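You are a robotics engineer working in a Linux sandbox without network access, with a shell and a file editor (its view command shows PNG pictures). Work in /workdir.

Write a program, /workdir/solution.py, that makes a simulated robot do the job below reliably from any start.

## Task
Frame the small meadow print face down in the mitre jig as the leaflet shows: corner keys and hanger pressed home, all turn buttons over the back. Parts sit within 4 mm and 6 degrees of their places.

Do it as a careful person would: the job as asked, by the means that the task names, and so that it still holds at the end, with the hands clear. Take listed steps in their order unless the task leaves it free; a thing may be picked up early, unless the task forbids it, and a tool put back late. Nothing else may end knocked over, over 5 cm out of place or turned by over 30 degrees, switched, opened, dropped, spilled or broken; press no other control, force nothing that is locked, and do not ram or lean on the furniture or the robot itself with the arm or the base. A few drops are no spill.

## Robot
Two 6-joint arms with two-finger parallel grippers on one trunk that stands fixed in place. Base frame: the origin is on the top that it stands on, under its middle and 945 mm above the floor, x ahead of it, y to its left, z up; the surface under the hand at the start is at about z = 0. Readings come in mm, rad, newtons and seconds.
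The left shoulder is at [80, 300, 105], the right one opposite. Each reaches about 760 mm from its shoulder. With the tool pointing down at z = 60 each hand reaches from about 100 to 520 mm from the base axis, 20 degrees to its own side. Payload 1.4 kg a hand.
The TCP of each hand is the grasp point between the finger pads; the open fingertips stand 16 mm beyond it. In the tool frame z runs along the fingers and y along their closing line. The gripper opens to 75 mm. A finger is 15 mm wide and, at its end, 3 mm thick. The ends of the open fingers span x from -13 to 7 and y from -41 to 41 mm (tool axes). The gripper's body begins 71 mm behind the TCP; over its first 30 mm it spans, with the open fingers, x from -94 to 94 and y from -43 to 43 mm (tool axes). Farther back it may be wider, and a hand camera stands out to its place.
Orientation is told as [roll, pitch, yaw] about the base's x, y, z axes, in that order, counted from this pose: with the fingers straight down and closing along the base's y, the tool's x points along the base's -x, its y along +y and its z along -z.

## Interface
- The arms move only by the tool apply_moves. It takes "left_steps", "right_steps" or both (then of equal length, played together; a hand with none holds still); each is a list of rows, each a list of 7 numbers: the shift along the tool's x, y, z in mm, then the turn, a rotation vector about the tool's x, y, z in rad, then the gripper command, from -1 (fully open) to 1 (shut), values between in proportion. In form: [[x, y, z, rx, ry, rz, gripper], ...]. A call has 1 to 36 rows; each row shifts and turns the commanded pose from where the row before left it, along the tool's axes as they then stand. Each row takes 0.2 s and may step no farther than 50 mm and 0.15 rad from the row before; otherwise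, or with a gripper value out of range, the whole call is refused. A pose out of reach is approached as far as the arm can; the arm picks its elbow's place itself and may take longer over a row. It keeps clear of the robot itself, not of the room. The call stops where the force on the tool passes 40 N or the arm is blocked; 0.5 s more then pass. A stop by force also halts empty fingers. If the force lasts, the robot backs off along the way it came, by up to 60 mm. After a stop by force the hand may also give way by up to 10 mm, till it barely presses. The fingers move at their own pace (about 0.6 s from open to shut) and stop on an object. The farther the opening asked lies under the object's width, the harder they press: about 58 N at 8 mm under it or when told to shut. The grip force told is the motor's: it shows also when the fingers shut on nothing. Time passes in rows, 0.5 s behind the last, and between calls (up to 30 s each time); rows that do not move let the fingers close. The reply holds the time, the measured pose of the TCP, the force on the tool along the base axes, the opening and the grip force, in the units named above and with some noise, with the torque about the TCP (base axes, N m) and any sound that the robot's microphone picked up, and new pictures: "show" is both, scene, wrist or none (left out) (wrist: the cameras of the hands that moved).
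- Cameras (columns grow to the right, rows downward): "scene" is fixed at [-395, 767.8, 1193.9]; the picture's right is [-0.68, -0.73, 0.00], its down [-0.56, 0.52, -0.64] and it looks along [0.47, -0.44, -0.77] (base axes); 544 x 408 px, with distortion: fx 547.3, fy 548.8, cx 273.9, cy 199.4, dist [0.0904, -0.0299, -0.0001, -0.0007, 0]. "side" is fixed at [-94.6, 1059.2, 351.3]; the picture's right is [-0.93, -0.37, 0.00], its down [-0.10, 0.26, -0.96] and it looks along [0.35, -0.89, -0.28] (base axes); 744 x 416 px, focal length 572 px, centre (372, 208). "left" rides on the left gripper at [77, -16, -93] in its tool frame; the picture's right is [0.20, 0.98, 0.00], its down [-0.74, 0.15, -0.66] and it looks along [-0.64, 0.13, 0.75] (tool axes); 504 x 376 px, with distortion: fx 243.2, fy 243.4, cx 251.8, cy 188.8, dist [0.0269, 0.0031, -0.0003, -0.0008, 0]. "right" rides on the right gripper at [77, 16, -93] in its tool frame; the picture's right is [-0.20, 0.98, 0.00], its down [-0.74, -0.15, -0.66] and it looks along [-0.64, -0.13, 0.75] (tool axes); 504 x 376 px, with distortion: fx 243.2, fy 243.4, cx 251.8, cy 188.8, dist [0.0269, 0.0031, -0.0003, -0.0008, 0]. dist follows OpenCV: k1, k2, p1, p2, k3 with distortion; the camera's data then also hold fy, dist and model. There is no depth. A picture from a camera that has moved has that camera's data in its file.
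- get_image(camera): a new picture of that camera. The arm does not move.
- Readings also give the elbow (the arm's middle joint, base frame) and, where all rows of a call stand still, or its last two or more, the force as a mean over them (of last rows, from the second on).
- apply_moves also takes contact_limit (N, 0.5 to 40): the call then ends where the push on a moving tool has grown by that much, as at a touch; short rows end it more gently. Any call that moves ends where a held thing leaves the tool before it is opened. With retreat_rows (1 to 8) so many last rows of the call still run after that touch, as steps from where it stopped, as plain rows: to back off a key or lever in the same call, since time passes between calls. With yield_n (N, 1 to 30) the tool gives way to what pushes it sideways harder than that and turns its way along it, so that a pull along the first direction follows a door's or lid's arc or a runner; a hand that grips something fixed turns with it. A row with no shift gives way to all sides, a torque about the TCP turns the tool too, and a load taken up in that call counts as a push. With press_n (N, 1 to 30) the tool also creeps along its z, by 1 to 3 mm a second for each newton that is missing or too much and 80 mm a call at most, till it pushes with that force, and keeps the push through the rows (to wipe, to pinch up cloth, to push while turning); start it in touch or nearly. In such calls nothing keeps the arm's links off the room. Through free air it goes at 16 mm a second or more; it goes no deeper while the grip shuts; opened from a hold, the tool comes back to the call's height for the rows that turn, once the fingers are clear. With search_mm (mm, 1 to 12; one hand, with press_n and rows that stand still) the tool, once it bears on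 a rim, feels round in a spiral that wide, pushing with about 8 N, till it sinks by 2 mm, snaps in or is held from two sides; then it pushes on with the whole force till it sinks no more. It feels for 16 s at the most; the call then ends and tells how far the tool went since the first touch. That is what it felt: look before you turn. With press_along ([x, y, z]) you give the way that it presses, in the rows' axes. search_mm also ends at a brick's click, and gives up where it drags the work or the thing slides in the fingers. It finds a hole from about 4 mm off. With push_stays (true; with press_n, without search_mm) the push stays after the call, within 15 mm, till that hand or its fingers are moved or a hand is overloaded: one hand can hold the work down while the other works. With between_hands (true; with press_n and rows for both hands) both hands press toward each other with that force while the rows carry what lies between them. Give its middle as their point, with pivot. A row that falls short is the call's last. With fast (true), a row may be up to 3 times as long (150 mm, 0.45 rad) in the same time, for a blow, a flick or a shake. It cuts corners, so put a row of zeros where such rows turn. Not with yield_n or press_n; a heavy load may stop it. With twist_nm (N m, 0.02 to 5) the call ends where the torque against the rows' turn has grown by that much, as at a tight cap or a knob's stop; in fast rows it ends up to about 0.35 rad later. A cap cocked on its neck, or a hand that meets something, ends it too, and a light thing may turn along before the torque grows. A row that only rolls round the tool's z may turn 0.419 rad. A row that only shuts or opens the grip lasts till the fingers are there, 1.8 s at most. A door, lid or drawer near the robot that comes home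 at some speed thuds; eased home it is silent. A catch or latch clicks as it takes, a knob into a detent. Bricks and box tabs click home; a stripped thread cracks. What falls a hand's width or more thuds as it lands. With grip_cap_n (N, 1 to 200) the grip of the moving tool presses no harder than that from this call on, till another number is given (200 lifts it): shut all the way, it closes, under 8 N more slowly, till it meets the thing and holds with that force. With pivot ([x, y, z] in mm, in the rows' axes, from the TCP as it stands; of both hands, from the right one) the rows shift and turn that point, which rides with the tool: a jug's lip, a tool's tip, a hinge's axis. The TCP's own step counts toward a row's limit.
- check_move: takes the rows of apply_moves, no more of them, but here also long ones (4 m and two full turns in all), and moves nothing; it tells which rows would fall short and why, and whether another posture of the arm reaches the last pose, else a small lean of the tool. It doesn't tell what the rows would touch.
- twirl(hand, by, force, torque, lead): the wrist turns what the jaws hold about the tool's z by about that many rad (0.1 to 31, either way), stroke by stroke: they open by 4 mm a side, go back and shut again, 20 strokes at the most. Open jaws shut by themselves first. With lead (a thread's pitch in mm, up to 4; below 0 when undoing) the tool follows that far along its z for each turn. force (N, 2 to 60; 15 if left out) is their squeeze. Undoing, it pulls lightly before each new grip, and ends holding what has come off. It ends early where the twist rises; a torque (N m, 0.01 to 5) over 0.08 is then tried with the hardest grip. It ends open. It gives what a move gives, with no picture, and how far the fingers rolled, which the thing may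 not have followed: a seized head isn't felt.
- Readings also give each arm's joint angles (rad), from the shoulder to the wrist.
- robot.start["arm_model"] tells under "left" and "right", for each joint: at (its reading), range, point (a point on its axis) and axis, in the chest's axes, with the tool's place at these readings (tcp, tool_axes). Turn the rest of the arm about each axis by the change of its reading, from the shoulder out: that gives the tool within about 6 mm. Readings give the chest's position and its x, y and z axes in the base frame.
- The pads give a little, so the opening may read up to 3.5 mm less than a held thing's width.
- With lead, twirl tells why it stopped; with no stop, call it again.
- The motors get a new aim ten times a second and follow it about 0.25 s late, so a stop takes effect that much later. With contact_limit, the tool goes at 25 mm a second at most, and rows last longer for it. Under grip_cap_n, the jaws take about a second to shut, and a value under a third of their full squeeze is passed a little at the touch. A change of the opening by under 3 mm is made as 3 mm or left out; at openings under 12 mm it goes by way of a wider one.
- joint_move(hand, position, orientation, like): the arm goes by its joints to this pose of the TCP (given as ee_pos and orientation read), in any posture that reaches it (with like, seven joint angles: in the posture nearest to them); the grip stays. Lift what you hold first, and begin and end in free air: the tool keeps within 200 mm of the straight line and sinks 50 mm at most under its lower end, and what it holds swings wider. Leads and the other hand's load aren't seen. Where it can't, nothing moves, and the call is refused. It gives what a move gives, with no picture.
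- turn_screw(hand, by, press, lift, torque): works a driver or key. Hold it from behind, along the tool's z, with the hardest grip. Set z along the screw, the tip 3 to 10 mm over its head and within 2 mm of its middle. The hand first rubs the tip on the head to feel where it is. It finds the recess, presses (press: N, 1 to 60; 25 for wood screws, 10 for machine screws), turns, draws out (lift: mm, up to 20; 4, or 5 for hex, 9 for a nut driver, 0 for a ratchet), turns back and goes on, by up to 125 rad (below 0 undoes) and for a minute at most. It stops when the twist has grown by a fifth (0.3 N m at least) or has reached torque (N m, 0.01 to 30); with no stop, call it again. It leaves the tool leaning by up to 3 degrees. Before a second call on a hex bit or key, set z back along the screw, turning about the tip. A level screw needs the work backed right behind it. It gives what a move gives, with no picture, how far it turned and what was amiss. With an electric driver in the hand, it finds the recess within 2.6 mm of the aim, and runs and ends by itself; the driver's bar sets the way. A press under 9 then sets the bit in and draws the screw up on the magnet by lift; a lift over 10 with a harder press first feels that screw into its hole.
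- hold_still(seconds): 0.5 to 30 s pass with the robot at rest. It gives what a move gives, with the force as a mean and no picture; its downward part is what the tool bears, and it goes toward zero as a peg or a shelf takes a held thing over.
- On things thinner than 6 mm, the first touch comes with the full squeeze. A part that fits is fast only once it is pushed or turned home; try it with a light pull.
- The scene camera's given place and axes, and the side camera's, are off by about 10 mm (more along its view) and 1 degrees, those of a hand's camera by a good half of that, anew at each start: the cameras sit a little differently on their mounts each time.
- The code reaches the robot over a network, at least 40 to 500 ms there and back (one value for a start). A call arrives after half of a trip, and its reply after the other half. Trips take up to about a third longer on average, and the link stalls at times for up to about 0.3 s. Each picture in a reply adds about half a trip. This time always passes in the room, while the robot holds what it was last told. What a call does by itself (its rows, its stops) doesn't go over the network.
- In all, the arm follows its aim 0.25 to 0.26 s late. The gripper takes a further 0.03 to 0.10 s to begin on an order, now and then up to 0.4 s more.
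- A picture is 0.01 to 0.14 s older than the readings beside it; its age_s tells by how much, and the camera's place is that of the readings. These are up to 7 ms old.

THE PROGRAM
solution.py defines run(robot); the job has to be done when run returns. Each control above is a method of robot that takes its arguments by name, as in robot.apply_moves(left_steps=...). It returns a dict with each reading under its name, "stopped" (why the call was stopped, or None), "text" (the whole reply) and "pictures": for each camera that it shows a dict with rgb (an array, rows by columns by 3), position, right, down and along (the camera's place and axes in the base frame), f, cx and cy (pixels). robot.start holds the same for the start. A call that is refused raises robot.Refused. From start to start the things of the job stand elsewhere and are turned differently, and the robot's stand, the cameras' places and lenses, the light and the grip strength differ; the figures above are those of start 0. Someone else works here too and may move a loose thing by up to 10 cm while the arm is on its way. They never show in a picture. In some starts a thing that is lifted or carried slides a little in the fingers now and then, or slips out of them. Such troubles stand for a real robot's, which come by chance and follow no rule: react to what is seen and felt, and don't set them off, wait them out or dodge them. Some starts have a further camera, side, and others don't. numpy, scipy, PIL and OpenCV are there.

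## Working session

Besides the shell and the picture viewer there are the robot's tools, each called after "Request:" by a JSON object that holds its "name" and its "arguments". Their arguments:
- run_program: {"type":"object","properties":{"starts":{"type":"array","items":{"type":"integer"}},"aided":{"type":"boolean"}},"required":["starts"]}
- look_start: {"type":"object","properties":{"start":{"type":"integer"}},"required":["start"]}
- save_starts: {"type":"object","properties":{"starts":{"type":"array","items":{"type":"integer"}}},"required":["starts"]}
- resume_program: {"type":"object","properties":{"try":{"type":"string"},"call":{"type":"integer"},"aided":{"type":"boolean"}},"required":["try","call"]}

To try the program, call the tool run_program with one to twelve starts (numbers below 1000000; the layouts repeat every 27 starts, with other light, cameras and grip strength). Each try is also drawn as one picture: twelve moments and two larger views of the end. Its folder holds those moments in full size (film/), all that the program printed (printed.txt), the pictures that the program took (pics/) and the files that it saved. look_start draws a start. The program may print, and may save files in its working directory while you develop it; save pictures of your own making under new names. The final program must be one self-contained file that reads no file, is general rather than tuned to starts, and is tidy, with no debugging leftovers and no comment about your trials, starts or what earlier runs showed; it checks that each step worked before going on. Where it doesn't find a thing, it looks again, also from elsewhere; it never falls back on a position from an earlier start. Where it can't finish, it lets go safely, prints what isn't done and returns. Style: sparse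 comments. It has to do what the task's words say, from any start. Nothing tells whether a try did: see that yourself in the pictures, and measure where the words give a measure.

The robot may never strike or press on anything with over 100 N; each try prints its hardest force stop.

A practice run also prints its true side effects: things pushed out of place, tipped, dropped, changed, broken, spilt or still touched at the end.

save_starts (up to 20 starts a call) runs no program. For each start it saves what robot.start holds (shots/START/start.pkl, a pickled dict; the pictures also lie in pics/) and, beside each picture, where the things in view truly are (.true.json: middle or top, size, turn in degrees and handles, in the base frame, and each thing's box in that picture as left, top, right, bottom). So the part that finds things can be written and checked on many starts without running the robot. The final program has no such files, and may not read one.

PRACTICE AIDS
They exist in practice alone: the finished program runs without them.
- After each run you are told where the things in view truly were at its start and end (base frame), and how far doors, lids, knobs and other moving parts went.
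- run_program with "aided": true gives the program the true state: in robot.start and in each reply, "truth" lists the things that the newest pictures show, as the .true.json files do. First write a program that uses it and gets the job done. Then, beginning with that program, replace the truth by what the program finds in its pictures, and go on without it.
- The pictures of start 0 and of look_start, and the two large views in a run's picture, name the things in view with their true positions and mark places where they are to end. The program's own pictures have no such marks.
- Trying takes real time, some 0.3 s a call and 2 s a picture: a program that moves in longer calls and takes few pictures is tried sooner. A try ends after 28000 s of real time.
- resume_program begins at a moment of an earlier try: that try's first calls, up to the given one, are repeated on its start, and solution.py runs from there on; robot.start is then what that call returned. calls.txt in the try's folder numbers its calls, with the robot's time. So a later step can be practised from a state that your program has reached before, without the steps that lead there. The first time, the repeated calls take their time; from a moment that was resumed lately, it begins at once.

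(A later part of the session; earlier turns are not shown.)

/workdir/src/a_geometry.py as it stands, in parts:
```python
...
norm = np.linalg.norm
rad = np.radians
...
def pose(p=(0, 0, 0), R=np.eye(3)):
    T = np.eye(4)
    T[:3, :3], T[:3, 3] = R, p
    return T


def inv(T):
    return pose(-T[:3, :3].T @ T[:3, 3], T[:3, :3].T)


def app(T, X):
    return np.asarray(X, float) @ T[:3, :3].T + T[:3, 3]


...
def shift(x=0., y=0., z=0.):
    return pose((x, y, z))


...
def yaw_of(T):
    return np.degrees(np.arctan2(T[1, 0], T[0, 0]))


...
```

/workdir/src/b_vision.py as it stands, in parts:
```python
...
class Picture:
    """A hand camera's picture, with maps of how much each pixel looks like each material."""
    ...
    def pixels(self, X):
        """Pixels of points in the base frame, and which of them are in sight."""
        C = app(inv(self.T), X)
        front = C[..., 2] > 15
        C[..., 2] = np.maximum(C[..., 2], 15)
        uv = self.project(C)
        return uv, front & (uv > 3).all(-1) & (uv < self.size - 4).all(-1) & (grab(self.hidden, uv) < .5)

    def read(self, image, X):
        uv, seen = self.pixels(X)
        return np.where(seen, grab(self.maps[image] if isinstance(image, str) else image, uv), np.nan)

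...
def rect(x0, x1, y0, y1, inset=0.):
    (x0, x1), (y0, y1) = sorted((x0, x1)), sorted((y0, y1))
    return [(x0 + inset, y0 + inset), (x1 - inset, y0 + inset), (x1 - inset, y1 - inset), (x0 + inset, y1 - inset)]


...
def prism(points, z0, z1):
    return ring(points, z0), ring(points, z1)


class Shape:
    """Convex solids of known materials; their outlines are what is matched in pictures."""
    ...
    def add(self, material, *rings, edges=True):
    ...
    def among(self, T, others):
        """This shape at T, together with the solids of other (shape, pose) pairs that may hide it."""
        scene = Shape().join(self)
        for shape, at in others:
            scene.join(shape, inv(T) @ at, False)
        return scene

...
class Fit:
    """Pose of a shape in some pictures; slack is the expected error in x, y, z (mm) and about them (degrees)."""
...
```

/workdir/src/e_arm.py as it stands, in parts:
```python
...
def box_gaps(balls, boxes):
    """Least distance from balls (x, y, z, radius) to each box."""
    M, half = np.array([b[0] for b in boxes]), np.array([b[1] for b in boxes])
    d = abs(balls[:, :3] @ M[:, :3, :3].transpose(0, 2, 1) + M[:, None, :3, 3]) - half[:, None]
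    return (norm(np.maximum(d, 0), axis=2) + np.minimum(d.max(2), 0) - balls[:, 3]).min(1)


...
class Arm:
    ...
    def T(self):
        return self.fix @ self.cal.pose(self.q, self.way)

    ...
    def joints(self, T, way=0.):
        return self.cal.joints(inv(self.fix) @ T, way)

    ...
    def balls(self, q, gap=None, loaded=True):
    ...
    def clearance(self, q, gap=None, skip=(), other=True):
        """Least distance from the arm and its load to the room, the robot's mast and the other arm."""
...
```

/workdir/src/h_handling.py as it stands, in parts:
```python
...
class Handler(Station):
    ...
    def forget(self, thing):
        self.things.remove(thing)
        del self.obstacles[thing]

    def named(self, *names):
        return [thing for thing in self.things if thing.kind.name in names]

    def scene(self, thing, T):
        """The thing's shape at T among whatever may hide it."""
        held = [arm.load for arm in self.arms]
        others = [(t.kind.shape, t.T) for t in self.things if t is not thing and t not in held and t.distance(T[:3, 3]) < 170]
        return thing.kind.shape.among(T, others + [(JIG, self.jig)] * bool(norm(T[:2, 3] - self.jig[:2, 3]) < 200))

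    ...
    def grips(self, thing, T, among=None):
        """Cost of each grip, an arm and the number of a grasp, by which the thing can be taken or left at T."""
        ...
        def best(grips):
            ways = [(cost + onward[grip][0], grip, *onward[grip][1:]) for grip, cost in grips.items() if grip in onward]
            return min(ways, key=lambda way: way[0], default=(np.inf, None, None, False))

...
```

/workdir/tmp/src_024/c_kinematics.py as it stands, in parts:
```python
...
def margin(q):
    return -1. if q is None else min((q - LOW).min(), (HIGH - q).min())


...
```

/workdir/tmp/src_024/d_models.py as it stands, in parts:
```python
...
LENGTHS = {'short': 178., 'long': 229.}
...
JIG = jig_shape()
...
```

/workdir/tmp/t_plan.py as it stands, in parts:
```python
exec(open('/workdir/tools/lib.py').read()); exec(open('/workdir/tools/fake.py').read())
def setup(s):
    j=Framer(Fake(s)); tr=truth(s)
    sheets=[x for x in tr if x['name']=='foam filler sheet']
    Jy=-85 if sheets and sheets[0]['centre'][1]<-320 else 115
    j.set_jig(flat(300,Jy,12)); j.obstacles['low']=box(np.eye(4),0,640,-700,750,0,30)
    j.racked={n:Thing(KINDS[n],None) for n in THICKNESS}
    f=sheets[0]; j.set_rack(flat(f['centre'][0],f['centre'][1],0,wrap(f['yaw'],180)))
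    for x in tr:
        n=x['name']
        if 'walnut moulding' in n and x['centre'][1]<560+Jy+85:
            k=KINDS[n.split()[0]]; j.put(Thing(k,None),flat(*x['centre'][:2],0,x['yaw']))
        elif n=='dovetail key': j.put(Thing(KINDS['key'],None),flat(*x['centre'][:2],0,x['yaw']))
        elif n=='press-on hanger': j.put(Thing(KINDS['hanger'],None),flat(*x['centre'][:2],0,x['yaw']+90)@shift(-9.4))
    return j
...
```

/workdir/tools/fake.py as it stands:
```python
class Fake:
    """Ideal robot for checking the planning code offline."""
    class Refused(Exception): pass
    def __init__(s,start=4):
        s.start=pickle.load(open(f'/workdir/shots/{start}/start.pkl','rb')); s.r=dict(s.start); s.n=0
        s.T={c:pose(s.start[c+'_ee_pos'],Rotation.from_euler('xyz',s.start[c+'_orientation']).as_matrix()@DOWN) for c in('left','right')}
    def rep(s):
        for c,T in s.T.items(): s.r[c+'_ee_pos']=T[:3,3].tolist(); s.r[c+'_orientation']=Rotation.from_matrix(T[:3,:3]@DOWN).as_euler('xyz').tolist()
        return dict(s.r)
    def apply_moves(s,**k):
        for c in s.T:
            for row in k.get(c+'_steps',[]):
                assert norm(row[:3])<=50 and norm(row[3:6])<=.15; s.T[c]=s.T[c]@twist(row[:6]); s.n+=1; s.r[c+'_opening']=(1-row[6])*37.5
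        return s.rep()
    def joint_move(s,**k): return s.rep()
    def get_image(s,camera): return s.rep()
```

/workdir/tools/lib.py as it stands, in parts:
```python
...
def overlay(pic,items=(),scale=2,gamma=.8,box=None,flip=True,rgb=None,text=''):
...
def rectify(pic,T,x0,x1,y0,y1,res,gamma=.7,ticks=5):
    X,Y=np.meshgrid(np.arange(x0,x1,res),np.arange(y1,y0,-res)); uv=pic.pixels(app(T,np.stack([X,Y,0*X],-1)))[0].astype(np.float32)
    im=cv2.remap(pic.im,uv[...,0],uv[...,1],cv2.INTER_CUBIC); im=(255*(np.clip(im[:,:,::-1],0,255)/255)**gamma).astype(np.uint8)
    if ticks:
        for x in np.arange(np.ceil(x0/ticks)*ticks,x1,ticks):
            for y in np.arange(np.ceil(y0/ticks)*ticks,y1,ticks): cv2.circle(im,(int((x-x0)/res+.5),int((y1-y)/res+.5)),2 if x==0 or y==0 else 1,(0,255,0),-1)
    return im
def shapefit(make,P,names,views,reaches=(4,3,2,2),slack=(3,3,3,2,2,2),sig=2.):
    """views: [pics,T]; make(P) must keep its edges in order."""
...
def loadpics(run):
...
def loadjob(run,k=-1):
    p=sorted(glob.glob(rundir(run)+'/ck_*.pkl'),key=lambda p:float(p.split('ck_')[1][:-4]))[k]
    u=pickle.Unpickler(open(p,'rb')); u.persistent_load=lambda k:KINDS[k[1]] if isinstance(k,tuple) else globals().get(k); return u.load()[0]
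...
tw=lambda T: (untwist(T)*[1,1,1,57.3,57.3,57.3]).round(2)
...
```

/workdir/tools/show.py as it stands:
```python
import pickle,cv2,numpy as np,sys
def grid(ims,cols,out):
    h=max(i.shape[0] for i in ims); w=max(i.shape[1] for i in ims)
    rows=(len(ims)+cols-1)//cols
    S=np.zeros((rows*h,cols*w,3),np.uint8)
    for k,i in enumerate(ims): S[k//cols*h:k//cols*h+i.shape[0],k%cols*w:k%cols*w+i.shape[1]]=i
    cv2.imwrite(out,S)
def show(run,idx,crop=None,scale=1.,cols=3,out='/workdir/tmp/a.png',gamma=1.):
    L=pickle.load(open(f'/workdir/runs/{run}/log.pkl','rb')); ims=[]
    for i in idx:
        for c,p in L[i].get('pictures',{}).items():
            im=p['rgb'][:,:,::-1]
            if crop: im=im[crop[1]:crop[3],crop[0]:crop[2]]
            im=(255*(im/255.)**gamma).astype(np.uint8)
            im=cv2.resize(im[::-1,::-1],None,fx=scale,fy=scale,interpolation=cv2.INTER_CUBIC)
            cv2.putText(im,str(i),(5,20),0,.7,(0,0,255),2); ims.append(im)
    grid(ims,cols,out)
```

```bash
cd /workdir && sed -i "s/j.put(Thing(KINDS\['key'\],None),flat(\*x\['centre'\]\[:2\],0,x\['yaw'\]))/j.put(Thing(KINDS['key'],None),flat(*x['centre'][:2],0,x['yaw']-45))/" tmp/t_plan.py && cat > tmp/t_diag.py <<'EOF'
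src=open('/workdir/tmp/t_plan.py').read().split("if __name__")[0]; exec(src)
for s in [x for x in range(27) if x!=22]:
    j=setup(s)
    for t in j.named(*LENGTHS): j.forget(t)
    for t in j.named('key','hanger'):
        g=j.grips(t,t.T)
        if len(g)<2:
            print(s,t.kind.name,t.T[:2,3],round(yaw_of(t.T)),'in rack',app(inv(j.rack),t.T[:3,3])[:2].round(),len(g))
            for i,(c,G) in enumerate(t.kind.grasps[:10]):
                a=j.right; q=a.joints(t.T@G)
                if q is None: continue
                if margin(q)>.0:
                    B=a.balls(q,32); names=[n for n in j.obstacles if n not in(t,'low','bench','plate','jig')]; gaps=box_gaps(B[:-1],[j.obstacles[n] for n in names]); n=names[gaps.argmin()]
                    print('   ',i,round(margin(q),2),round(margin(a.joints(shift(z=22)@t.T@G)),2),round(a.clearance(q,32,(t,'low','bench','plate','jig'),False),1),round(gaps.min(),1),n if isinstance(n,str) else n.kind.name)
EOF
python tmp/t_diag.py
```

```text
0 key [119.   3.] 82 in rack [-361.  200.] 1
    0 0.55 0.49 -43.5 68.8 side block -1 -1
    1 0.45 0.45 -25.3 65.5 side block -1 -1
    2 0.31 0.31 -1.4 46.6 end block -1 -1
    3 0.14 0.14 21.9 21.9 end block -1 -1
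    4 0.58 0.49 -59.6 69.4 side block -1 -1
    5 0.57 0.49 -31.8 42.3 side block -1 -1
    6 0.55 0.49 -43.7 52.8 side block -1 -1
    7 0.42 0.42 -49.6 62.3 side block -1 -1
    8 0.25 0.25 -50.4 68.8 side block -1 -1
    9 0.55 0.47 -14.9 31.6 side block -1 -1
0 key [ 328. -236.] -64 in rack [-136.  -24.] 1
    0 0.57 0.48 -20.6 -20.6 foam
    1 0.75 0.66 -11.5 -11.5 foam
    2 0.6 0.67 -12.5 -12.5 mount
    3 0.38 0.45 9.0 9.0 mount
    4 0.38 0.3 -25.6 -25.6 foam
2 key [ 335. -472.] -114 in rack [-145.    7.] 1
    0 0.51 0.42 -14.6 -14.6 mount
    1 0.72 0.64 -13.9 -13.9 foam
    2 0.78 0.84 -5.5 -5.5 foam
    3 0.53 0.59 17.6 17.6 glazing
    4 0.28 0.2 -26.7 -26.7 mount
3 key [ 383. -390.] -131 in rack [ -53. -130.] 0
    0 0.49 0.41 -9.4 -9.4 back
    1 0.7 0.61 -1.6 -1.6 back
    2 0.85 0.85 -3.0 -3.0 back
    3 0.62 0.68 -16.4 -16.4 back
    4 0.28 0.2 -12.6 -12.6 back
3 hanger [ 142.96 -271.59] 16 in rack [-293.  -12.] 0
    0 0.31 0.39 -59.8 67.7 key
    1 0.23 0.32 -57.0 68.1 key
    2 0.17 0.26 -57.1 69.0 key
    3 0.08 0.13 -52.3 69.8 key
    4 0.4 0.36 -43.2 57.9 glazing
4 key [ 309. -443.] 50 in rack [-131.  -21.] 1
    5 0.56 0.47 -19.6 -19.6 mount
    6 0.75 0.66 -21.4 -21.4 mount
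    7 0.64 0.71 -12.5 -12.5 mount
    8 0.41 0.47 1.4 1.4 foam
    9 0.36 0.28 -26.9 -26.9 back
4 key [ 174. -334.] 53 in rack [-266.   88.] 0
    5 0.41 0.42 -15.3 77.7 glazing
    6 0.32 0.4 -22.5 84.4 key
    7 0.22 0.31 -22.7 87.1 key
    8 0.14 0.23 -22.0 81.8 side block -1 -1
    9 0.47 0.36 -0.6 49.5 glazing
7 key [ 375. -236.] -130 in rack [-130.  -19.] 1
    0 0.53 0.45 -18.3 -18.3 mount
    1 0.66 0.58 -23.0 -23.0 mount
    2 0.81 0.72 -8.1 -8.1 mount
    3 0.73 0.79 1.4 1.4 foam
    4 0.38 0.31 -24.7 -24.7 mount
8 key [ 488. -579.] 166 in rack [  77. -149.] 0
    2 0.2 0.09 -4.9 -4.9 back
    3 0.34 0.25 -1.0 -1.0 back
    5 0.08 -0.03 -22.8 -22.8 back
    9 0.22 0.13 -22.4 -22.4 back
9 hanger [ 333.09 -469.17] 139 in rack [-121.  -64.] 0
    5 0.54 0.46 -23.0 -23.0 back
    6 0.75 0.67 -20.0 -20.0 back
    7 0.79 0.85 -19.7 -19.7 back
    8 0.6 0.66 -6.0 -6.0 back
    9 0.31 0.24 -18.6 -18.6 back
11 key [  80. -181.] 169 in rack [-315.   64.] 0
    5 0.42 0.43 -34.5 107.6 hanger
    6 0.32 0.4 -50.1 116.8 hanger
    7 0.21 0.3 -56.4 124.4 hanger
    8 0.12 0.2 -60.8 106.3 key
    9 0.47 0.36 -12.7 95.5 hanger
11 key [ 164. -377.] -138 in rack [-248. -139.] 1
    0 0.45 0.45 -17.3 120.5 back
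    1 0.34 0.42 -29.8 120.8 back
    2 0.23 0.31 -35.6 96.9 key
    3 0.12 0.21 -39.7 73.1 key
    4 0.47 0.37 1.6 118.2 key
11 key [ 464. -377.] 16 in rack [  51. -165.] 1
    0 0.09 0.09 -7.0 -7.0 back
    1 0.01 0.01 10.8 10.8 back
    4 0.16 0.16 -22.7 -22.7 back
    5 0.36 0.29 -7.8 -7.8 back
    6 0.49 0.41 -19.1 -19.1 back
    7 0.61 0.53 -7.1 -7.1 mount
    8 0.74 0.66 -21.0 -21.0 mount
    9 0.22 0.14 12.9 12.9 back
12 key [ 406. -355.] -169 in rack [ -88. -131.] 0
    0 0.51 0.43 -4.2 -4.2 back
    1 0.58 0.5 -21.6 -21.6 mount
    2 0.65 0.56 -7.2 -7.2 foam
    3 0.65 0.61 -21.4 -21.4 foam
    4 0.41 0.33 -17.5 -17.5 back
    5 0.23 0.23 -15.3 -15.3 back
    6 0.14 0.14 -21.2 -21.2 back
    7 0.01 0.01 2.6 2.6 back
    9 0.32 0.32 -26.5 -26.5 back
13 key [ 443. -283.] 27 in rack [  6. 153.] 0
    0 0.14 0.14 -19.6 -19.6 leaflet
    1 0.05 0.05 -19.4 -19.4 leaflet
    4 0.22 0.22 -18.7 -18.7 leaflet
    5 0.44 0.36 -19.9 -19.9 leaflet
    6 0.54 0.46 -19.1 -19.1 leaflet
    7 0.64 0.56 -18.0 -18.0 leaflet
    8 0.73 0.65 -16.7 -16.7 leaflet
    9 0.31 0.24 -20.4 -20.4 leaflet
13 key [ 459. -588.] -168 in rack [  48. -149.] 0
    1 0.24 0.14 -4.3 -4.3 back
    2 0.58 0.5 -21.2 -21.2 mount
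    3 0.9 0.82 -9.4 -9.4 mount
14 key [ 489. -352.] 10 in rack [  37. -138.] 1
    0 0.26 0.26 -23.9 -23.9 back
    1 0.19 0.19 -15.2 -15.2 back
    2 0.08 0.07 8.5 8.5 back
    4 0.34 0.34 -30.2 -30.2 back
    5 0.32 0.24 -10.7 -10.7 back
    6 0.4 0.32 -15.9 -15.9 mount
    7 0.48 0.4 -10.0 -10.0 mount
    8 0.54 0.46 -14.6 -14.6 foam
    9 0.21 0.13 -12.5 -12.5 back
15 key [ 332. -413.] 58 in rack [-138.   68.] 1
    5 0.55 0.47 -20.3 -20.3 glazing
    6 0.75 0.66 -16.9 -16.9 glazing
    7 0.67 0.73 -8.4 -8.4 print
    8 0.43 0.5 8.1 8.1 print
    9 0.34 0.27 -18.6 -18.6 glazing
18 key [ 276. -280.] -93 in rack [-129.  -39.] 1
    0 0.61 0.51 -22.0 -22.0 mount
    1 0.6 0.65 -18.1 -18.1 back
    2 0.41 0.49 -11.0 -11.0 back
    3 0.22 0.3 13.5 13.5 foam
    4 0.45 0.36 -26.7 -26.7 mount
19 key [ 316. -515.] -47 in rack [-124.  -54.] 0
    0 0.54 0.46 -24.9 -24.9 foam
    1 0.56 0.48 -18.8 -18.8 foam
    2 0.5 0.47 -11.9 -11.9 back
    3 0.35 0.35 -2.4 -2.4 back
    4 0.5 0.42 -20.2 -20.2 foam
    5 0.47 0.47 -15.3 -15.3 mount
    6 0.37 0.37 -14.5 -14.5 mount
    7 0.24 0.24 -14.1 -14.1 foam
    8 0.08 0.08 -21.5 -21.5 foam
    9 0.57 0.49 -16.6 -16.6 mount
21 hanger [ 146.18 -259.64] -85 in rack [-350.  127.] 1
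    0 0.22 0.25 -16.1 47.3 side block -1 -1
    1 0.22 0.2 -16.9 43.1 side block -1 -1
    4 0.21 0.27 -15.8 50.7 side block -1 -1
    5 0.28 0.35 -5.4 35.5 side block -1 -1
    6 0.25 0.32 -12.7 39.1 side block -1 -1
    7 0.24 0.25 -15.9 43.2 side block -1 -1
    8 0.2 0.16 -15.7 47.2 side block -1 -1
    9 0.33 0.35 -4.8 33.6 side block -1 -1
24 key [ 253. -382.] 79 in rack [-155.   60.] 1
    5 0.61 0.51 -16.1 -16.1 glazing
    6 0.57 0.64 -12.5 -12.5 glazing
    7 0.4 0.47 9.7 9.7 glazing
    8 0.21 0.29 0.8 24.7 key
    9 0.46 0.37 -28.8 -28.8 print
25 key [ 183. -339.] 119 in rack [-298.   10.] 1
    0 0.02 0.02 -11.4 67.5 key
    4 0.22 0.29 -10.7 68.1 key
    5 0.41 0.43 -3.8 45.5 key
    6 0.34 0.42 -4.2 54.6 key
    7 0.27 0.36 1.0 62.8 key
    8 0.22 0.3 -1.9 68.0 key
    9 0.48 0.38 3.7 36.8 key
25 key [ 254. -229.] -75 in rack [-271.  138.] 0
    0 0.61 0.51 -2.2 -2.2 end block -1 -1
    1 0.56 0.63 -2.1 -2.1 end block -1 -1
    2 0.38 0.46 -1.8 -1.8 end block -1 -1
    3 0.19 0.27 -2.4 -2.4 end block -1 -1
    4 0.46 0.37 -2.3 -2.3 end block -1 -1
26 key [ 175. -306.] -55 in rack [-255. -160.] 0
    0 0.39 0.41 -25.7 28.8 key
    1 0.31 0.39 -27.1 35.4 key
    2 0.24 0.32 -20.7 41.5 key
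    3 0.18 0.27 -19.2 45.8 key
    4 0.46 0.36 -15.0 22.4 key
    9 0.18 0.21 -32.3 45.4 key
26 key [ 202. -249.] -38 in rack [-250.  -97.] 1
    0 0.5 0.47 -0.3 38.7 hanger
    1 0.4 0.47 -10.0 45.2 hanger
    2 0.28 0.37 -14.2 44.4 key
    3 0.18 0.27 -16.9 38.3 key
    4 0.49 0.39 15.5 32.3 hanger
```

```bash
cd /workdir && python - <<'EOF'
import cv2,glob,numpy as np
ims=[cv2.resize(cv2.imread(sorted(glob.glob(f'shots/{s}/pics/*scene.png'))[0]),None,fx=1.6,fy=1.6,interpolation=cv2.INTER_CUBIC) for s in (3,11,13,25)]
cv2.imwrite('tmp/a.png',np.vstack([np.hstack(ims[:2]),np.hstack(ims[2:])]))
EOF
```

```text
(no output)
```

View /workdir/tmp/a.png

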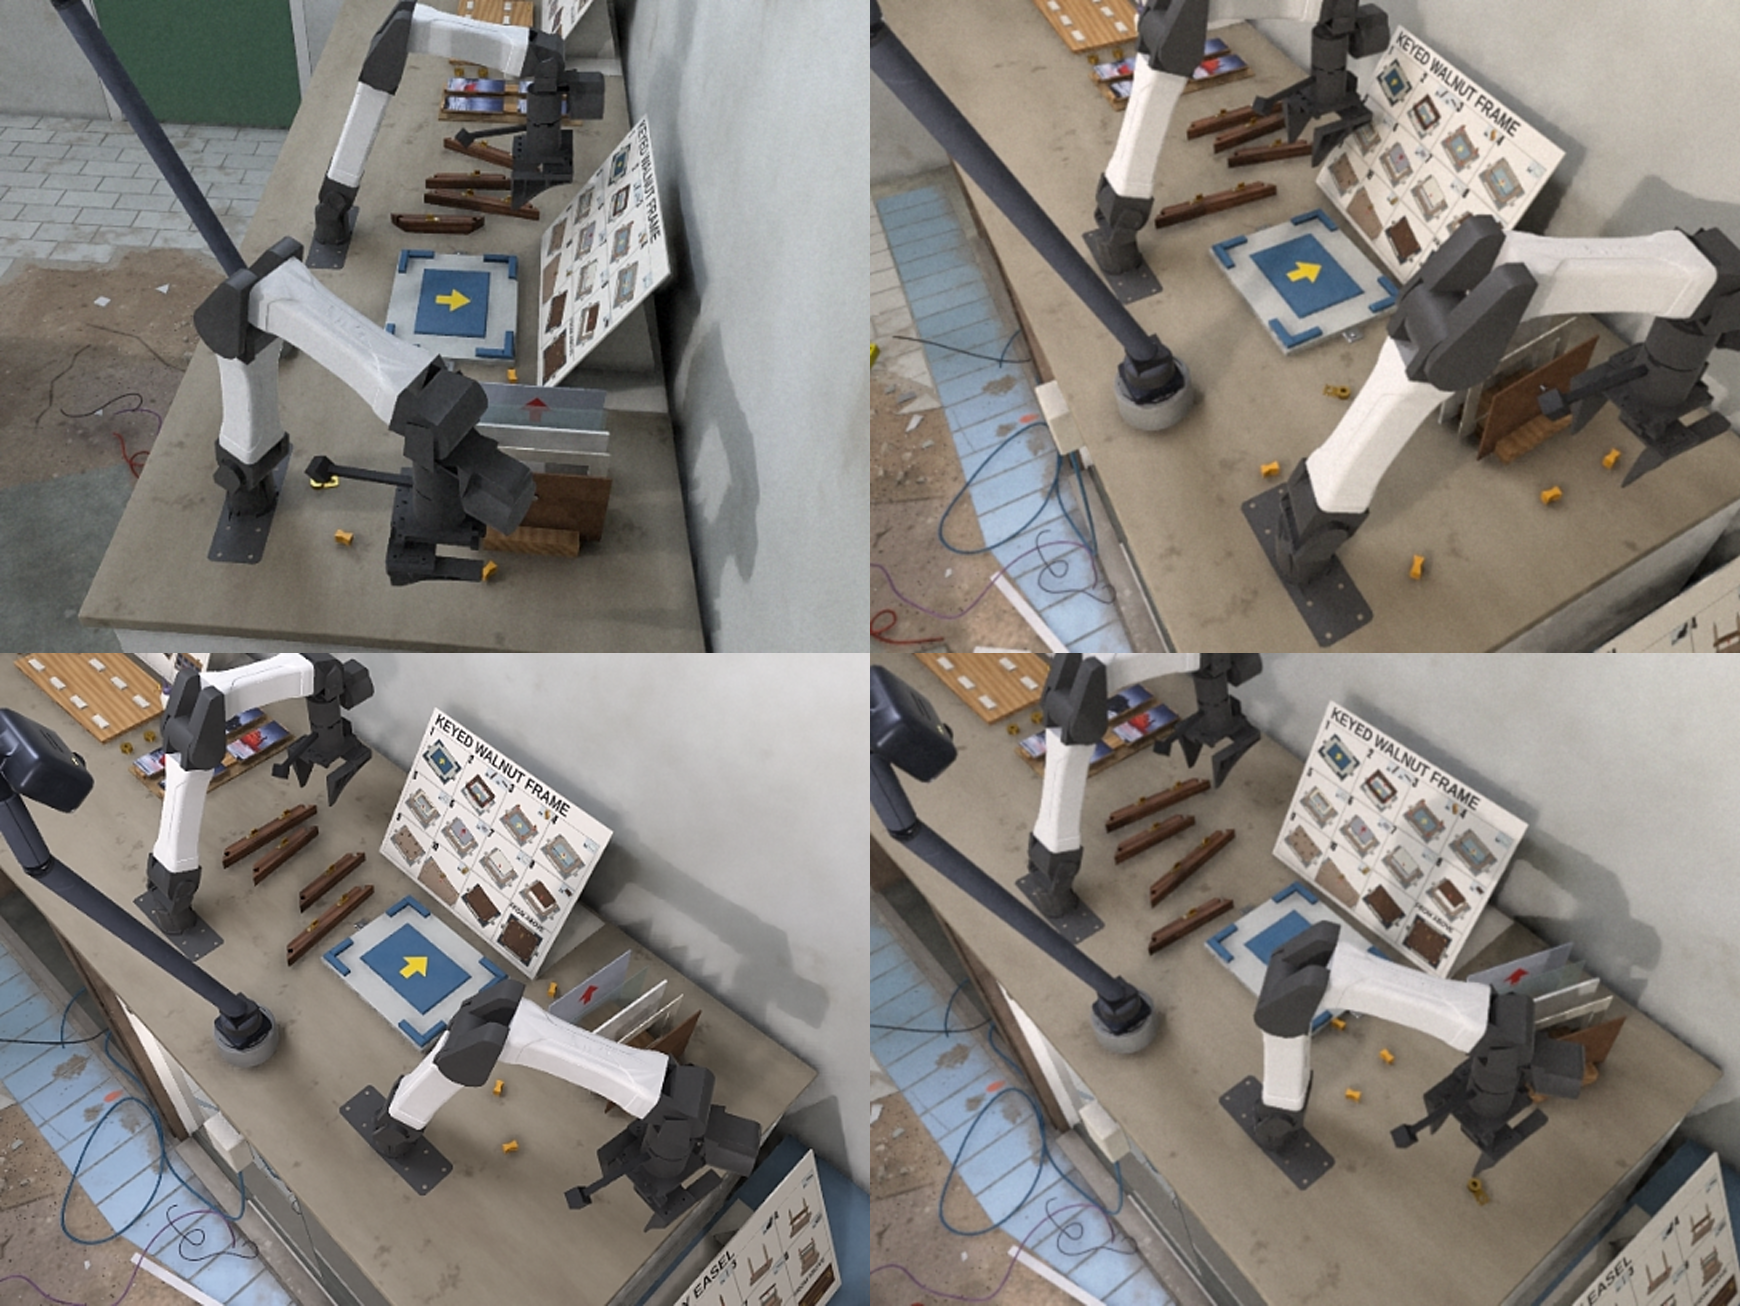

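```bash
cd /workdir && cat > tmp/t_leaf.py <<'EOF'
exec(open('/workdir/tools/lib.py').read())
ims=[]
for run,ids in (('024_start2',range(1,20)),('024_start7',range(1,20))):
    P=loadpics(run); j=loadjob(run,0); best=[]
    for i in ids:
        p=P[i]; a=j.left if p.side>0 else j.right
        p=Picture(p.data,a.mount,p.opening,a.cal.pose(p.q,p.way)@a.mount)
        for sgn in (1,-1):
            pts=app(j.jig,[(135,sgn*170,-12),(160,sgn*190,40),(135,sgn*220,-12),(200,sgn*200,0)])
            if p.pixels(pts)[1].all(): best.append((sgn,norm(p.T[:3,3]-pts[0]),i,p))
    for sgn in (1,-1):
        b=sorted([x for x in best if x[0]==sgn],key=lambda x:x[1])[:2]
        for x in b:
            im=rectify(x[3],j.jig@shift(z=-12),60,300,min(sgn*100,sgn*300),max(sgn*100,sgn*300),.5,ticks=20); cv2.putText(im,f'{run} {x[2]} {sgn}',(4,18),0,.6,(0,0,255),2); ims.append(im)
grid(ims,4,'tmp/a.png')
EOF
rm -f tmp/a.png; python tmp/t_leaf.py
```

```text
(no output)
```

View /workdir/tmp/a.png

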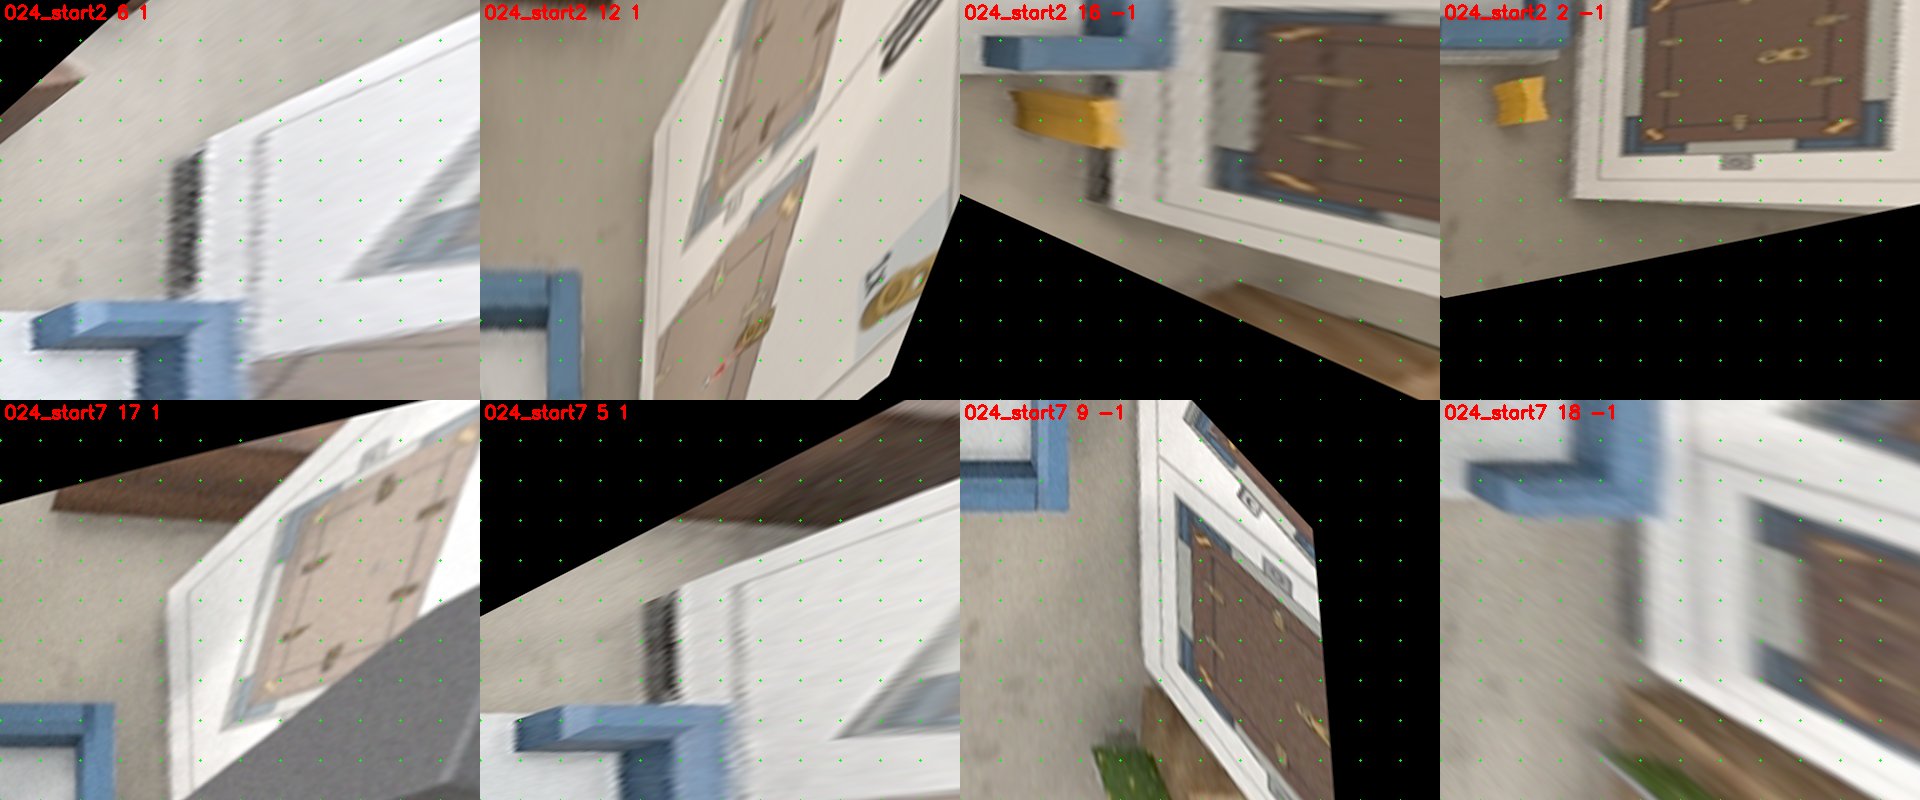

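```bash
cd /workdir && cat > tmp/t_leaf.py <<'EOF'
exec(open('/workdir/tools/lib.py').read())
def make(P):
    w,h,lean=P; s,c=np.sin(rad(lean)),np.cos(rad(lean))
    return Shape().add('paper',[(0,-w,0),(0,w,0),(h*s,w,h*c),(h*s,-w,h*c)],[(.2,-w,0),(.2,w,0),(h*s+.2,w,h*c),(h*s+.2,-w,h*c)])
ims=[]; views=[]
for run in ['024_start%d'%i for i in (1,2,3,4,5,7)]:
    P=loadpics(run); j=loadjob(run,0); pics=[]
    for i in range(2,20):
        p=P[i]; a=j.left if p.side>0 else j.right
        p=Picture(p.data,a.mount,p.opening,a.cal.pose(p.q,p.way)@a.mount); p.maps['paper']=2*p.light; pics.append(p)
    T=j.jig@shift(140,0,-12); S=make([210,300,27]); t=time.time()
    f=Fit(pics,S.among(T,[(JIG,j.jig)]),T,[10,20,0,0,0,3],(25,16,10,6,3,2))
    print(run,f.share,f.count,tw(inv(j.jig)@f.T),time.time()-t); views.append([pics,f.T])
    for k in (0,5,13): ims.append(overlay(pics[k],[(S,f.T)],scale=.75))
grid(ims,6,'tmp/a.png')
for v in views: shapefit(make,[210,300,27],'w h lean',[v],(12,8,6,4,3,2),(3,3,0,0,0,2),np.array([5,30,3.]))
EOF
rm -f tmp/a.png; python tmp/t_leaf.py
```

```text
024_start1 0.16897347174163782 586 [132.72 -10.76 -12.     0.     0.     2.56] 0.9576144218444824
024_start2 0.41437711704930374 1101 [135.23  10.31 -12.     0.     0.    -3.02] 1.376725673675537
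024_start3 0.3399873257287706 1073 [148.66  -0.57 -12.     0.     0.    -0.59] 0.9749672412872314
024_start4 0.2967741935483871 828 [133.08   3.17 -12.     0.     0.    -0.82] 0.9470856189727783
024_start5 0.2811470006591958 853 [129.45   0.63 -12.     0.     0.    -3.2 ] 1.0317535400390625
024_start7 0.3528176408820441 1008 [146.35 -10.49 -12.     0.     0.     1.28] 0.9565041065216064
1305 med 0.836 {'w': 213.8, 'h': 311.68, 'lean': 30.39} sd [0.3  1.24 0.2 ]
2078 med 0.698 {'w': 211.79, 'h': 299.24, 'lean': 28.47} sd [0.12 0.67 0.08]
2904 med 0.617 {'w': 213.01, 'h': 304.27, 'lean': 29.02} sd [0.07 0.36 0.04]
1757 med 0.567 {'w': 212.32, 'h': 297.1, 'lean': 28.33} sd [0.11 0.67 0.08]
1950 med 0.424 {'w': 213.04, 'h': 306.37, 'lean': 29.47} sd [0.12 0.52 0.07]
2409 med 0.586 {'w': 213.61, 'h': 307.28, 'lean': 29.47} sd [0.13 0.58 0.08]
```

View /workdir/tmp/a.png

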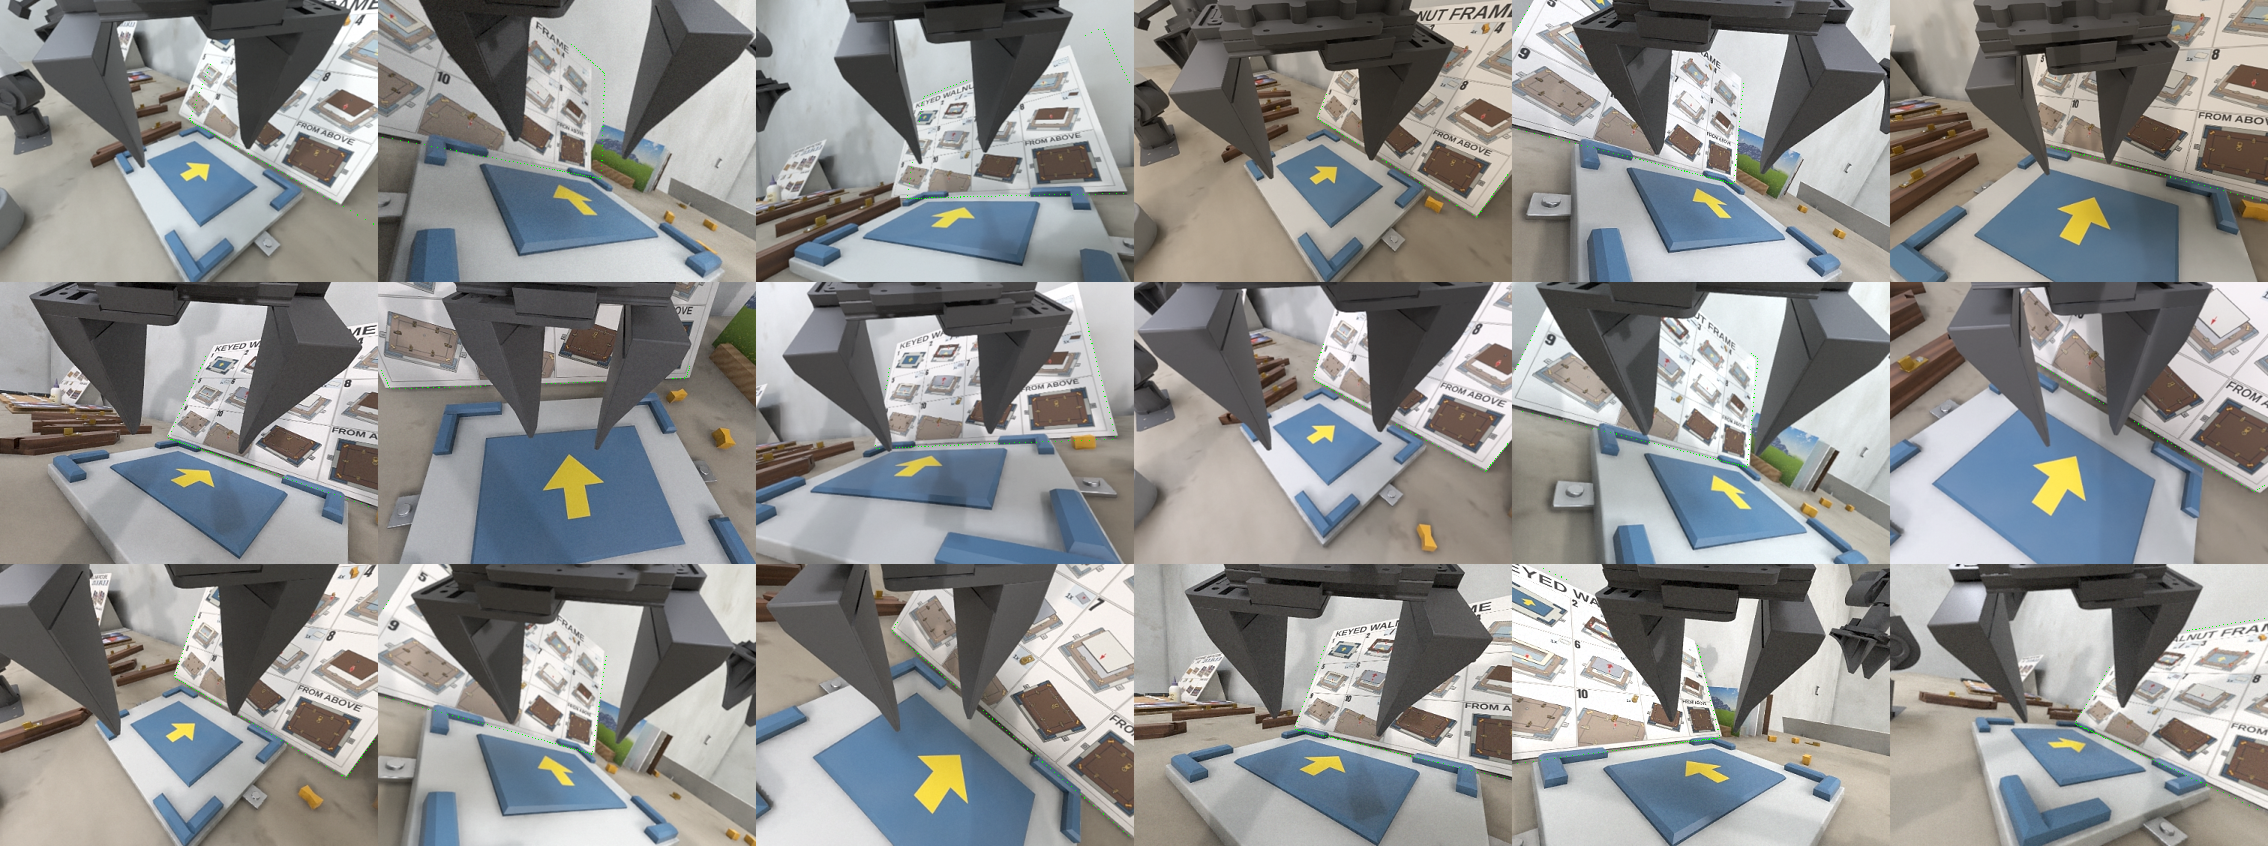

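```bash
cd /workdir && cat > tmp/t_leaf.py <<'EOF'
exec(open('/workdir/tools/lib.py').read())
def make(P):
    w,h,lean,z=P; s,c=np.sin(rad(lean)),np.cos(rad(lean))
    return Shape().add('paper',[(0,-w,z),(0,w,z),(h*s,w,z+h*c),(h*s,-w,z+h*c)],[(.2,-w,z),(.2,w,z),(h*s+.2,w,z+h*c),(h*s+.2,-w,z+h*c)])
BASE=Shape().add('base',*prism(rect(-104,104,-129,129),-12,0))
ims=[]; views=[]
for run in ['024_start%d'%i for i in (1,2,3,4,5,7)]:
    P=loadpics(run); j=loadjob(run,0); pics=[]
    for i in range(2,20):
        p=P[i]; a=j.left if p.side>0 else j.right
        p=Picture(p.data,a.mount,p.opening,a.cal.pose(p.q,p.way)@a.mount); p.maps['paper']=2*p.light; pics.append(p)
    T=j.jig@shift(140,0,-12); S=make([213,305,30,3]); t=time.time()
    for dy in (0,25,-25):
        f=Fit(pics,S.among(T@shift(y=dy),[(JIG,j.jig),(BASE,j.jig)]),T@shift(y=dy),[10,20,0,0,0,3],(25,16,10,6,3,2))
        print(run,f.share,f.count,tw(inv(j.jig)@f.T),time.time()-t)
    views.append([pics,f.T])
    if run[-1] in '12':
        for k in (0,3,5,9,13,15): ims.append(overlay(pics[k],[(S,f.T)],scale=1.3))
grid(ims,3,'tmp/a.png')
for v in views: shapefit(make,[213,305,30,3],'w h lean z',[v],(8,6,4,3,2,2),(3,3,0,0,0,2),np.array([5,30,3.,3]))
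EOF
rm -f tmp/a.png; python tmp/t_leaf.py
```

```text
024_start1 0.34461628246279546 1181 [130.93  -7.69 -12.     0.     0.     2.49] 1.087724208831787
024_start1 0.5840656121851201 1994 [128.8   39.91 -12.     0.     0.     2.4 ] 2.1836793422698975
024_start1 0.33294255568581477 1136 [132.77 -47.08 -12.     0.     0.     2.54] 3.279050350189209
024_start2 0.5736494364554994 1476 [133.98  11.68 -12.     0.     0.    -3.11] 1.0540330410003662
024_start2 0.5723761217323449 1467 [134.03  11.71 -12.     0.     0.    -3.13] 2.0449135303497314
024_start2 0.5707638619620008 1472 [133.85  11.48 -12.     0.     0.    -3.07] 3.0945441722869873
024_start3 0.6910878528385664 2179 [147.27  -0.65 -12.     0.     0.    -0.63] 0.7805335521697998
024_start3 0.6895020615287029 2174 [147.24  -0.57 -12.     0.     0.    -0.67] 1.5750796794891357
024_start3 0.6956109883170193 2203 [147.3   -0.75 -12.     0.     0.    -0.6 ] 2.5650370121002197
024_start4 0.6088373777616806 1681 [132.51   4.09 -12.     0.     0.    -1.17] 1.0198864936828613
024_start4 0.6094824466159972 1684 [132.5    4.11 -12.     0.     0.    -1.17] 2.582780361175537
024_start4 0.4400709219858156 1241 [131.75 -16.03 -12.     0.     0.    -0.77] 3.7091221809387207
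024_start5 0.617332035053554 1902 [128.84   2.58 -12.     0.     0.    -3.68] 0.9675557613372803
024_start5 0.33780529755761957 982 [129.82  32.16 -12.     0.     0.    -3.39] 1.8782117366790771
024_start5 0.6068541868735855 1877 [128.78   2.63 -12.     0.     0.    -3.67] 2.917600154876709
024_start7 0.6402246402246402 1824 [144.52 -13.41 -12.     0.     0.     1.25] 0.8406081199645996
024_start7 0.6449704142011834 1853 [144.5  -13.42 -12.     0.     0.     1.24] 1.8114900588989258
024_start7 0.6507546507546508 1854 [144.53 -13.42 -12.     0.     0.     1.25] 2.714190721511841
1996 med 0.316 {'w': 209.38, 'h': 302.23, 'lean': 30.38, 'z': 5.52} sd [0.37 0.8  0.14 0.08]
2911 med 0.285 {'w': 209.99, 'h': 299.23, 'lean': 30.04, 'z': 5.52} sd [0.07 0.59 0.06 0.06]
3797 med 0.31 {'w': 210.82, 'h': 300.94, 'lean': 30.04, 'z': 5.26} sd [0.07 0.35 0.04 0.06]
1981 med 0.281 {'w': 212.2, 'h': 302.8, 'lean': 30.77, 'z': 5.74} sd [0.24 0.88 0.11 0.08]
3113 med 0.247 {'w': 210.08, 'h': 299.03, 'lean': 29.9, 'z': 5.55} sd [0.08 0.38 0.05 0.07]
3391 med 0.287 {'w': 210.29, 'h': 300.41, 'lean': 29.94, 'z': 5.47} sd [0.12 0.49 0.07 0.06]
```

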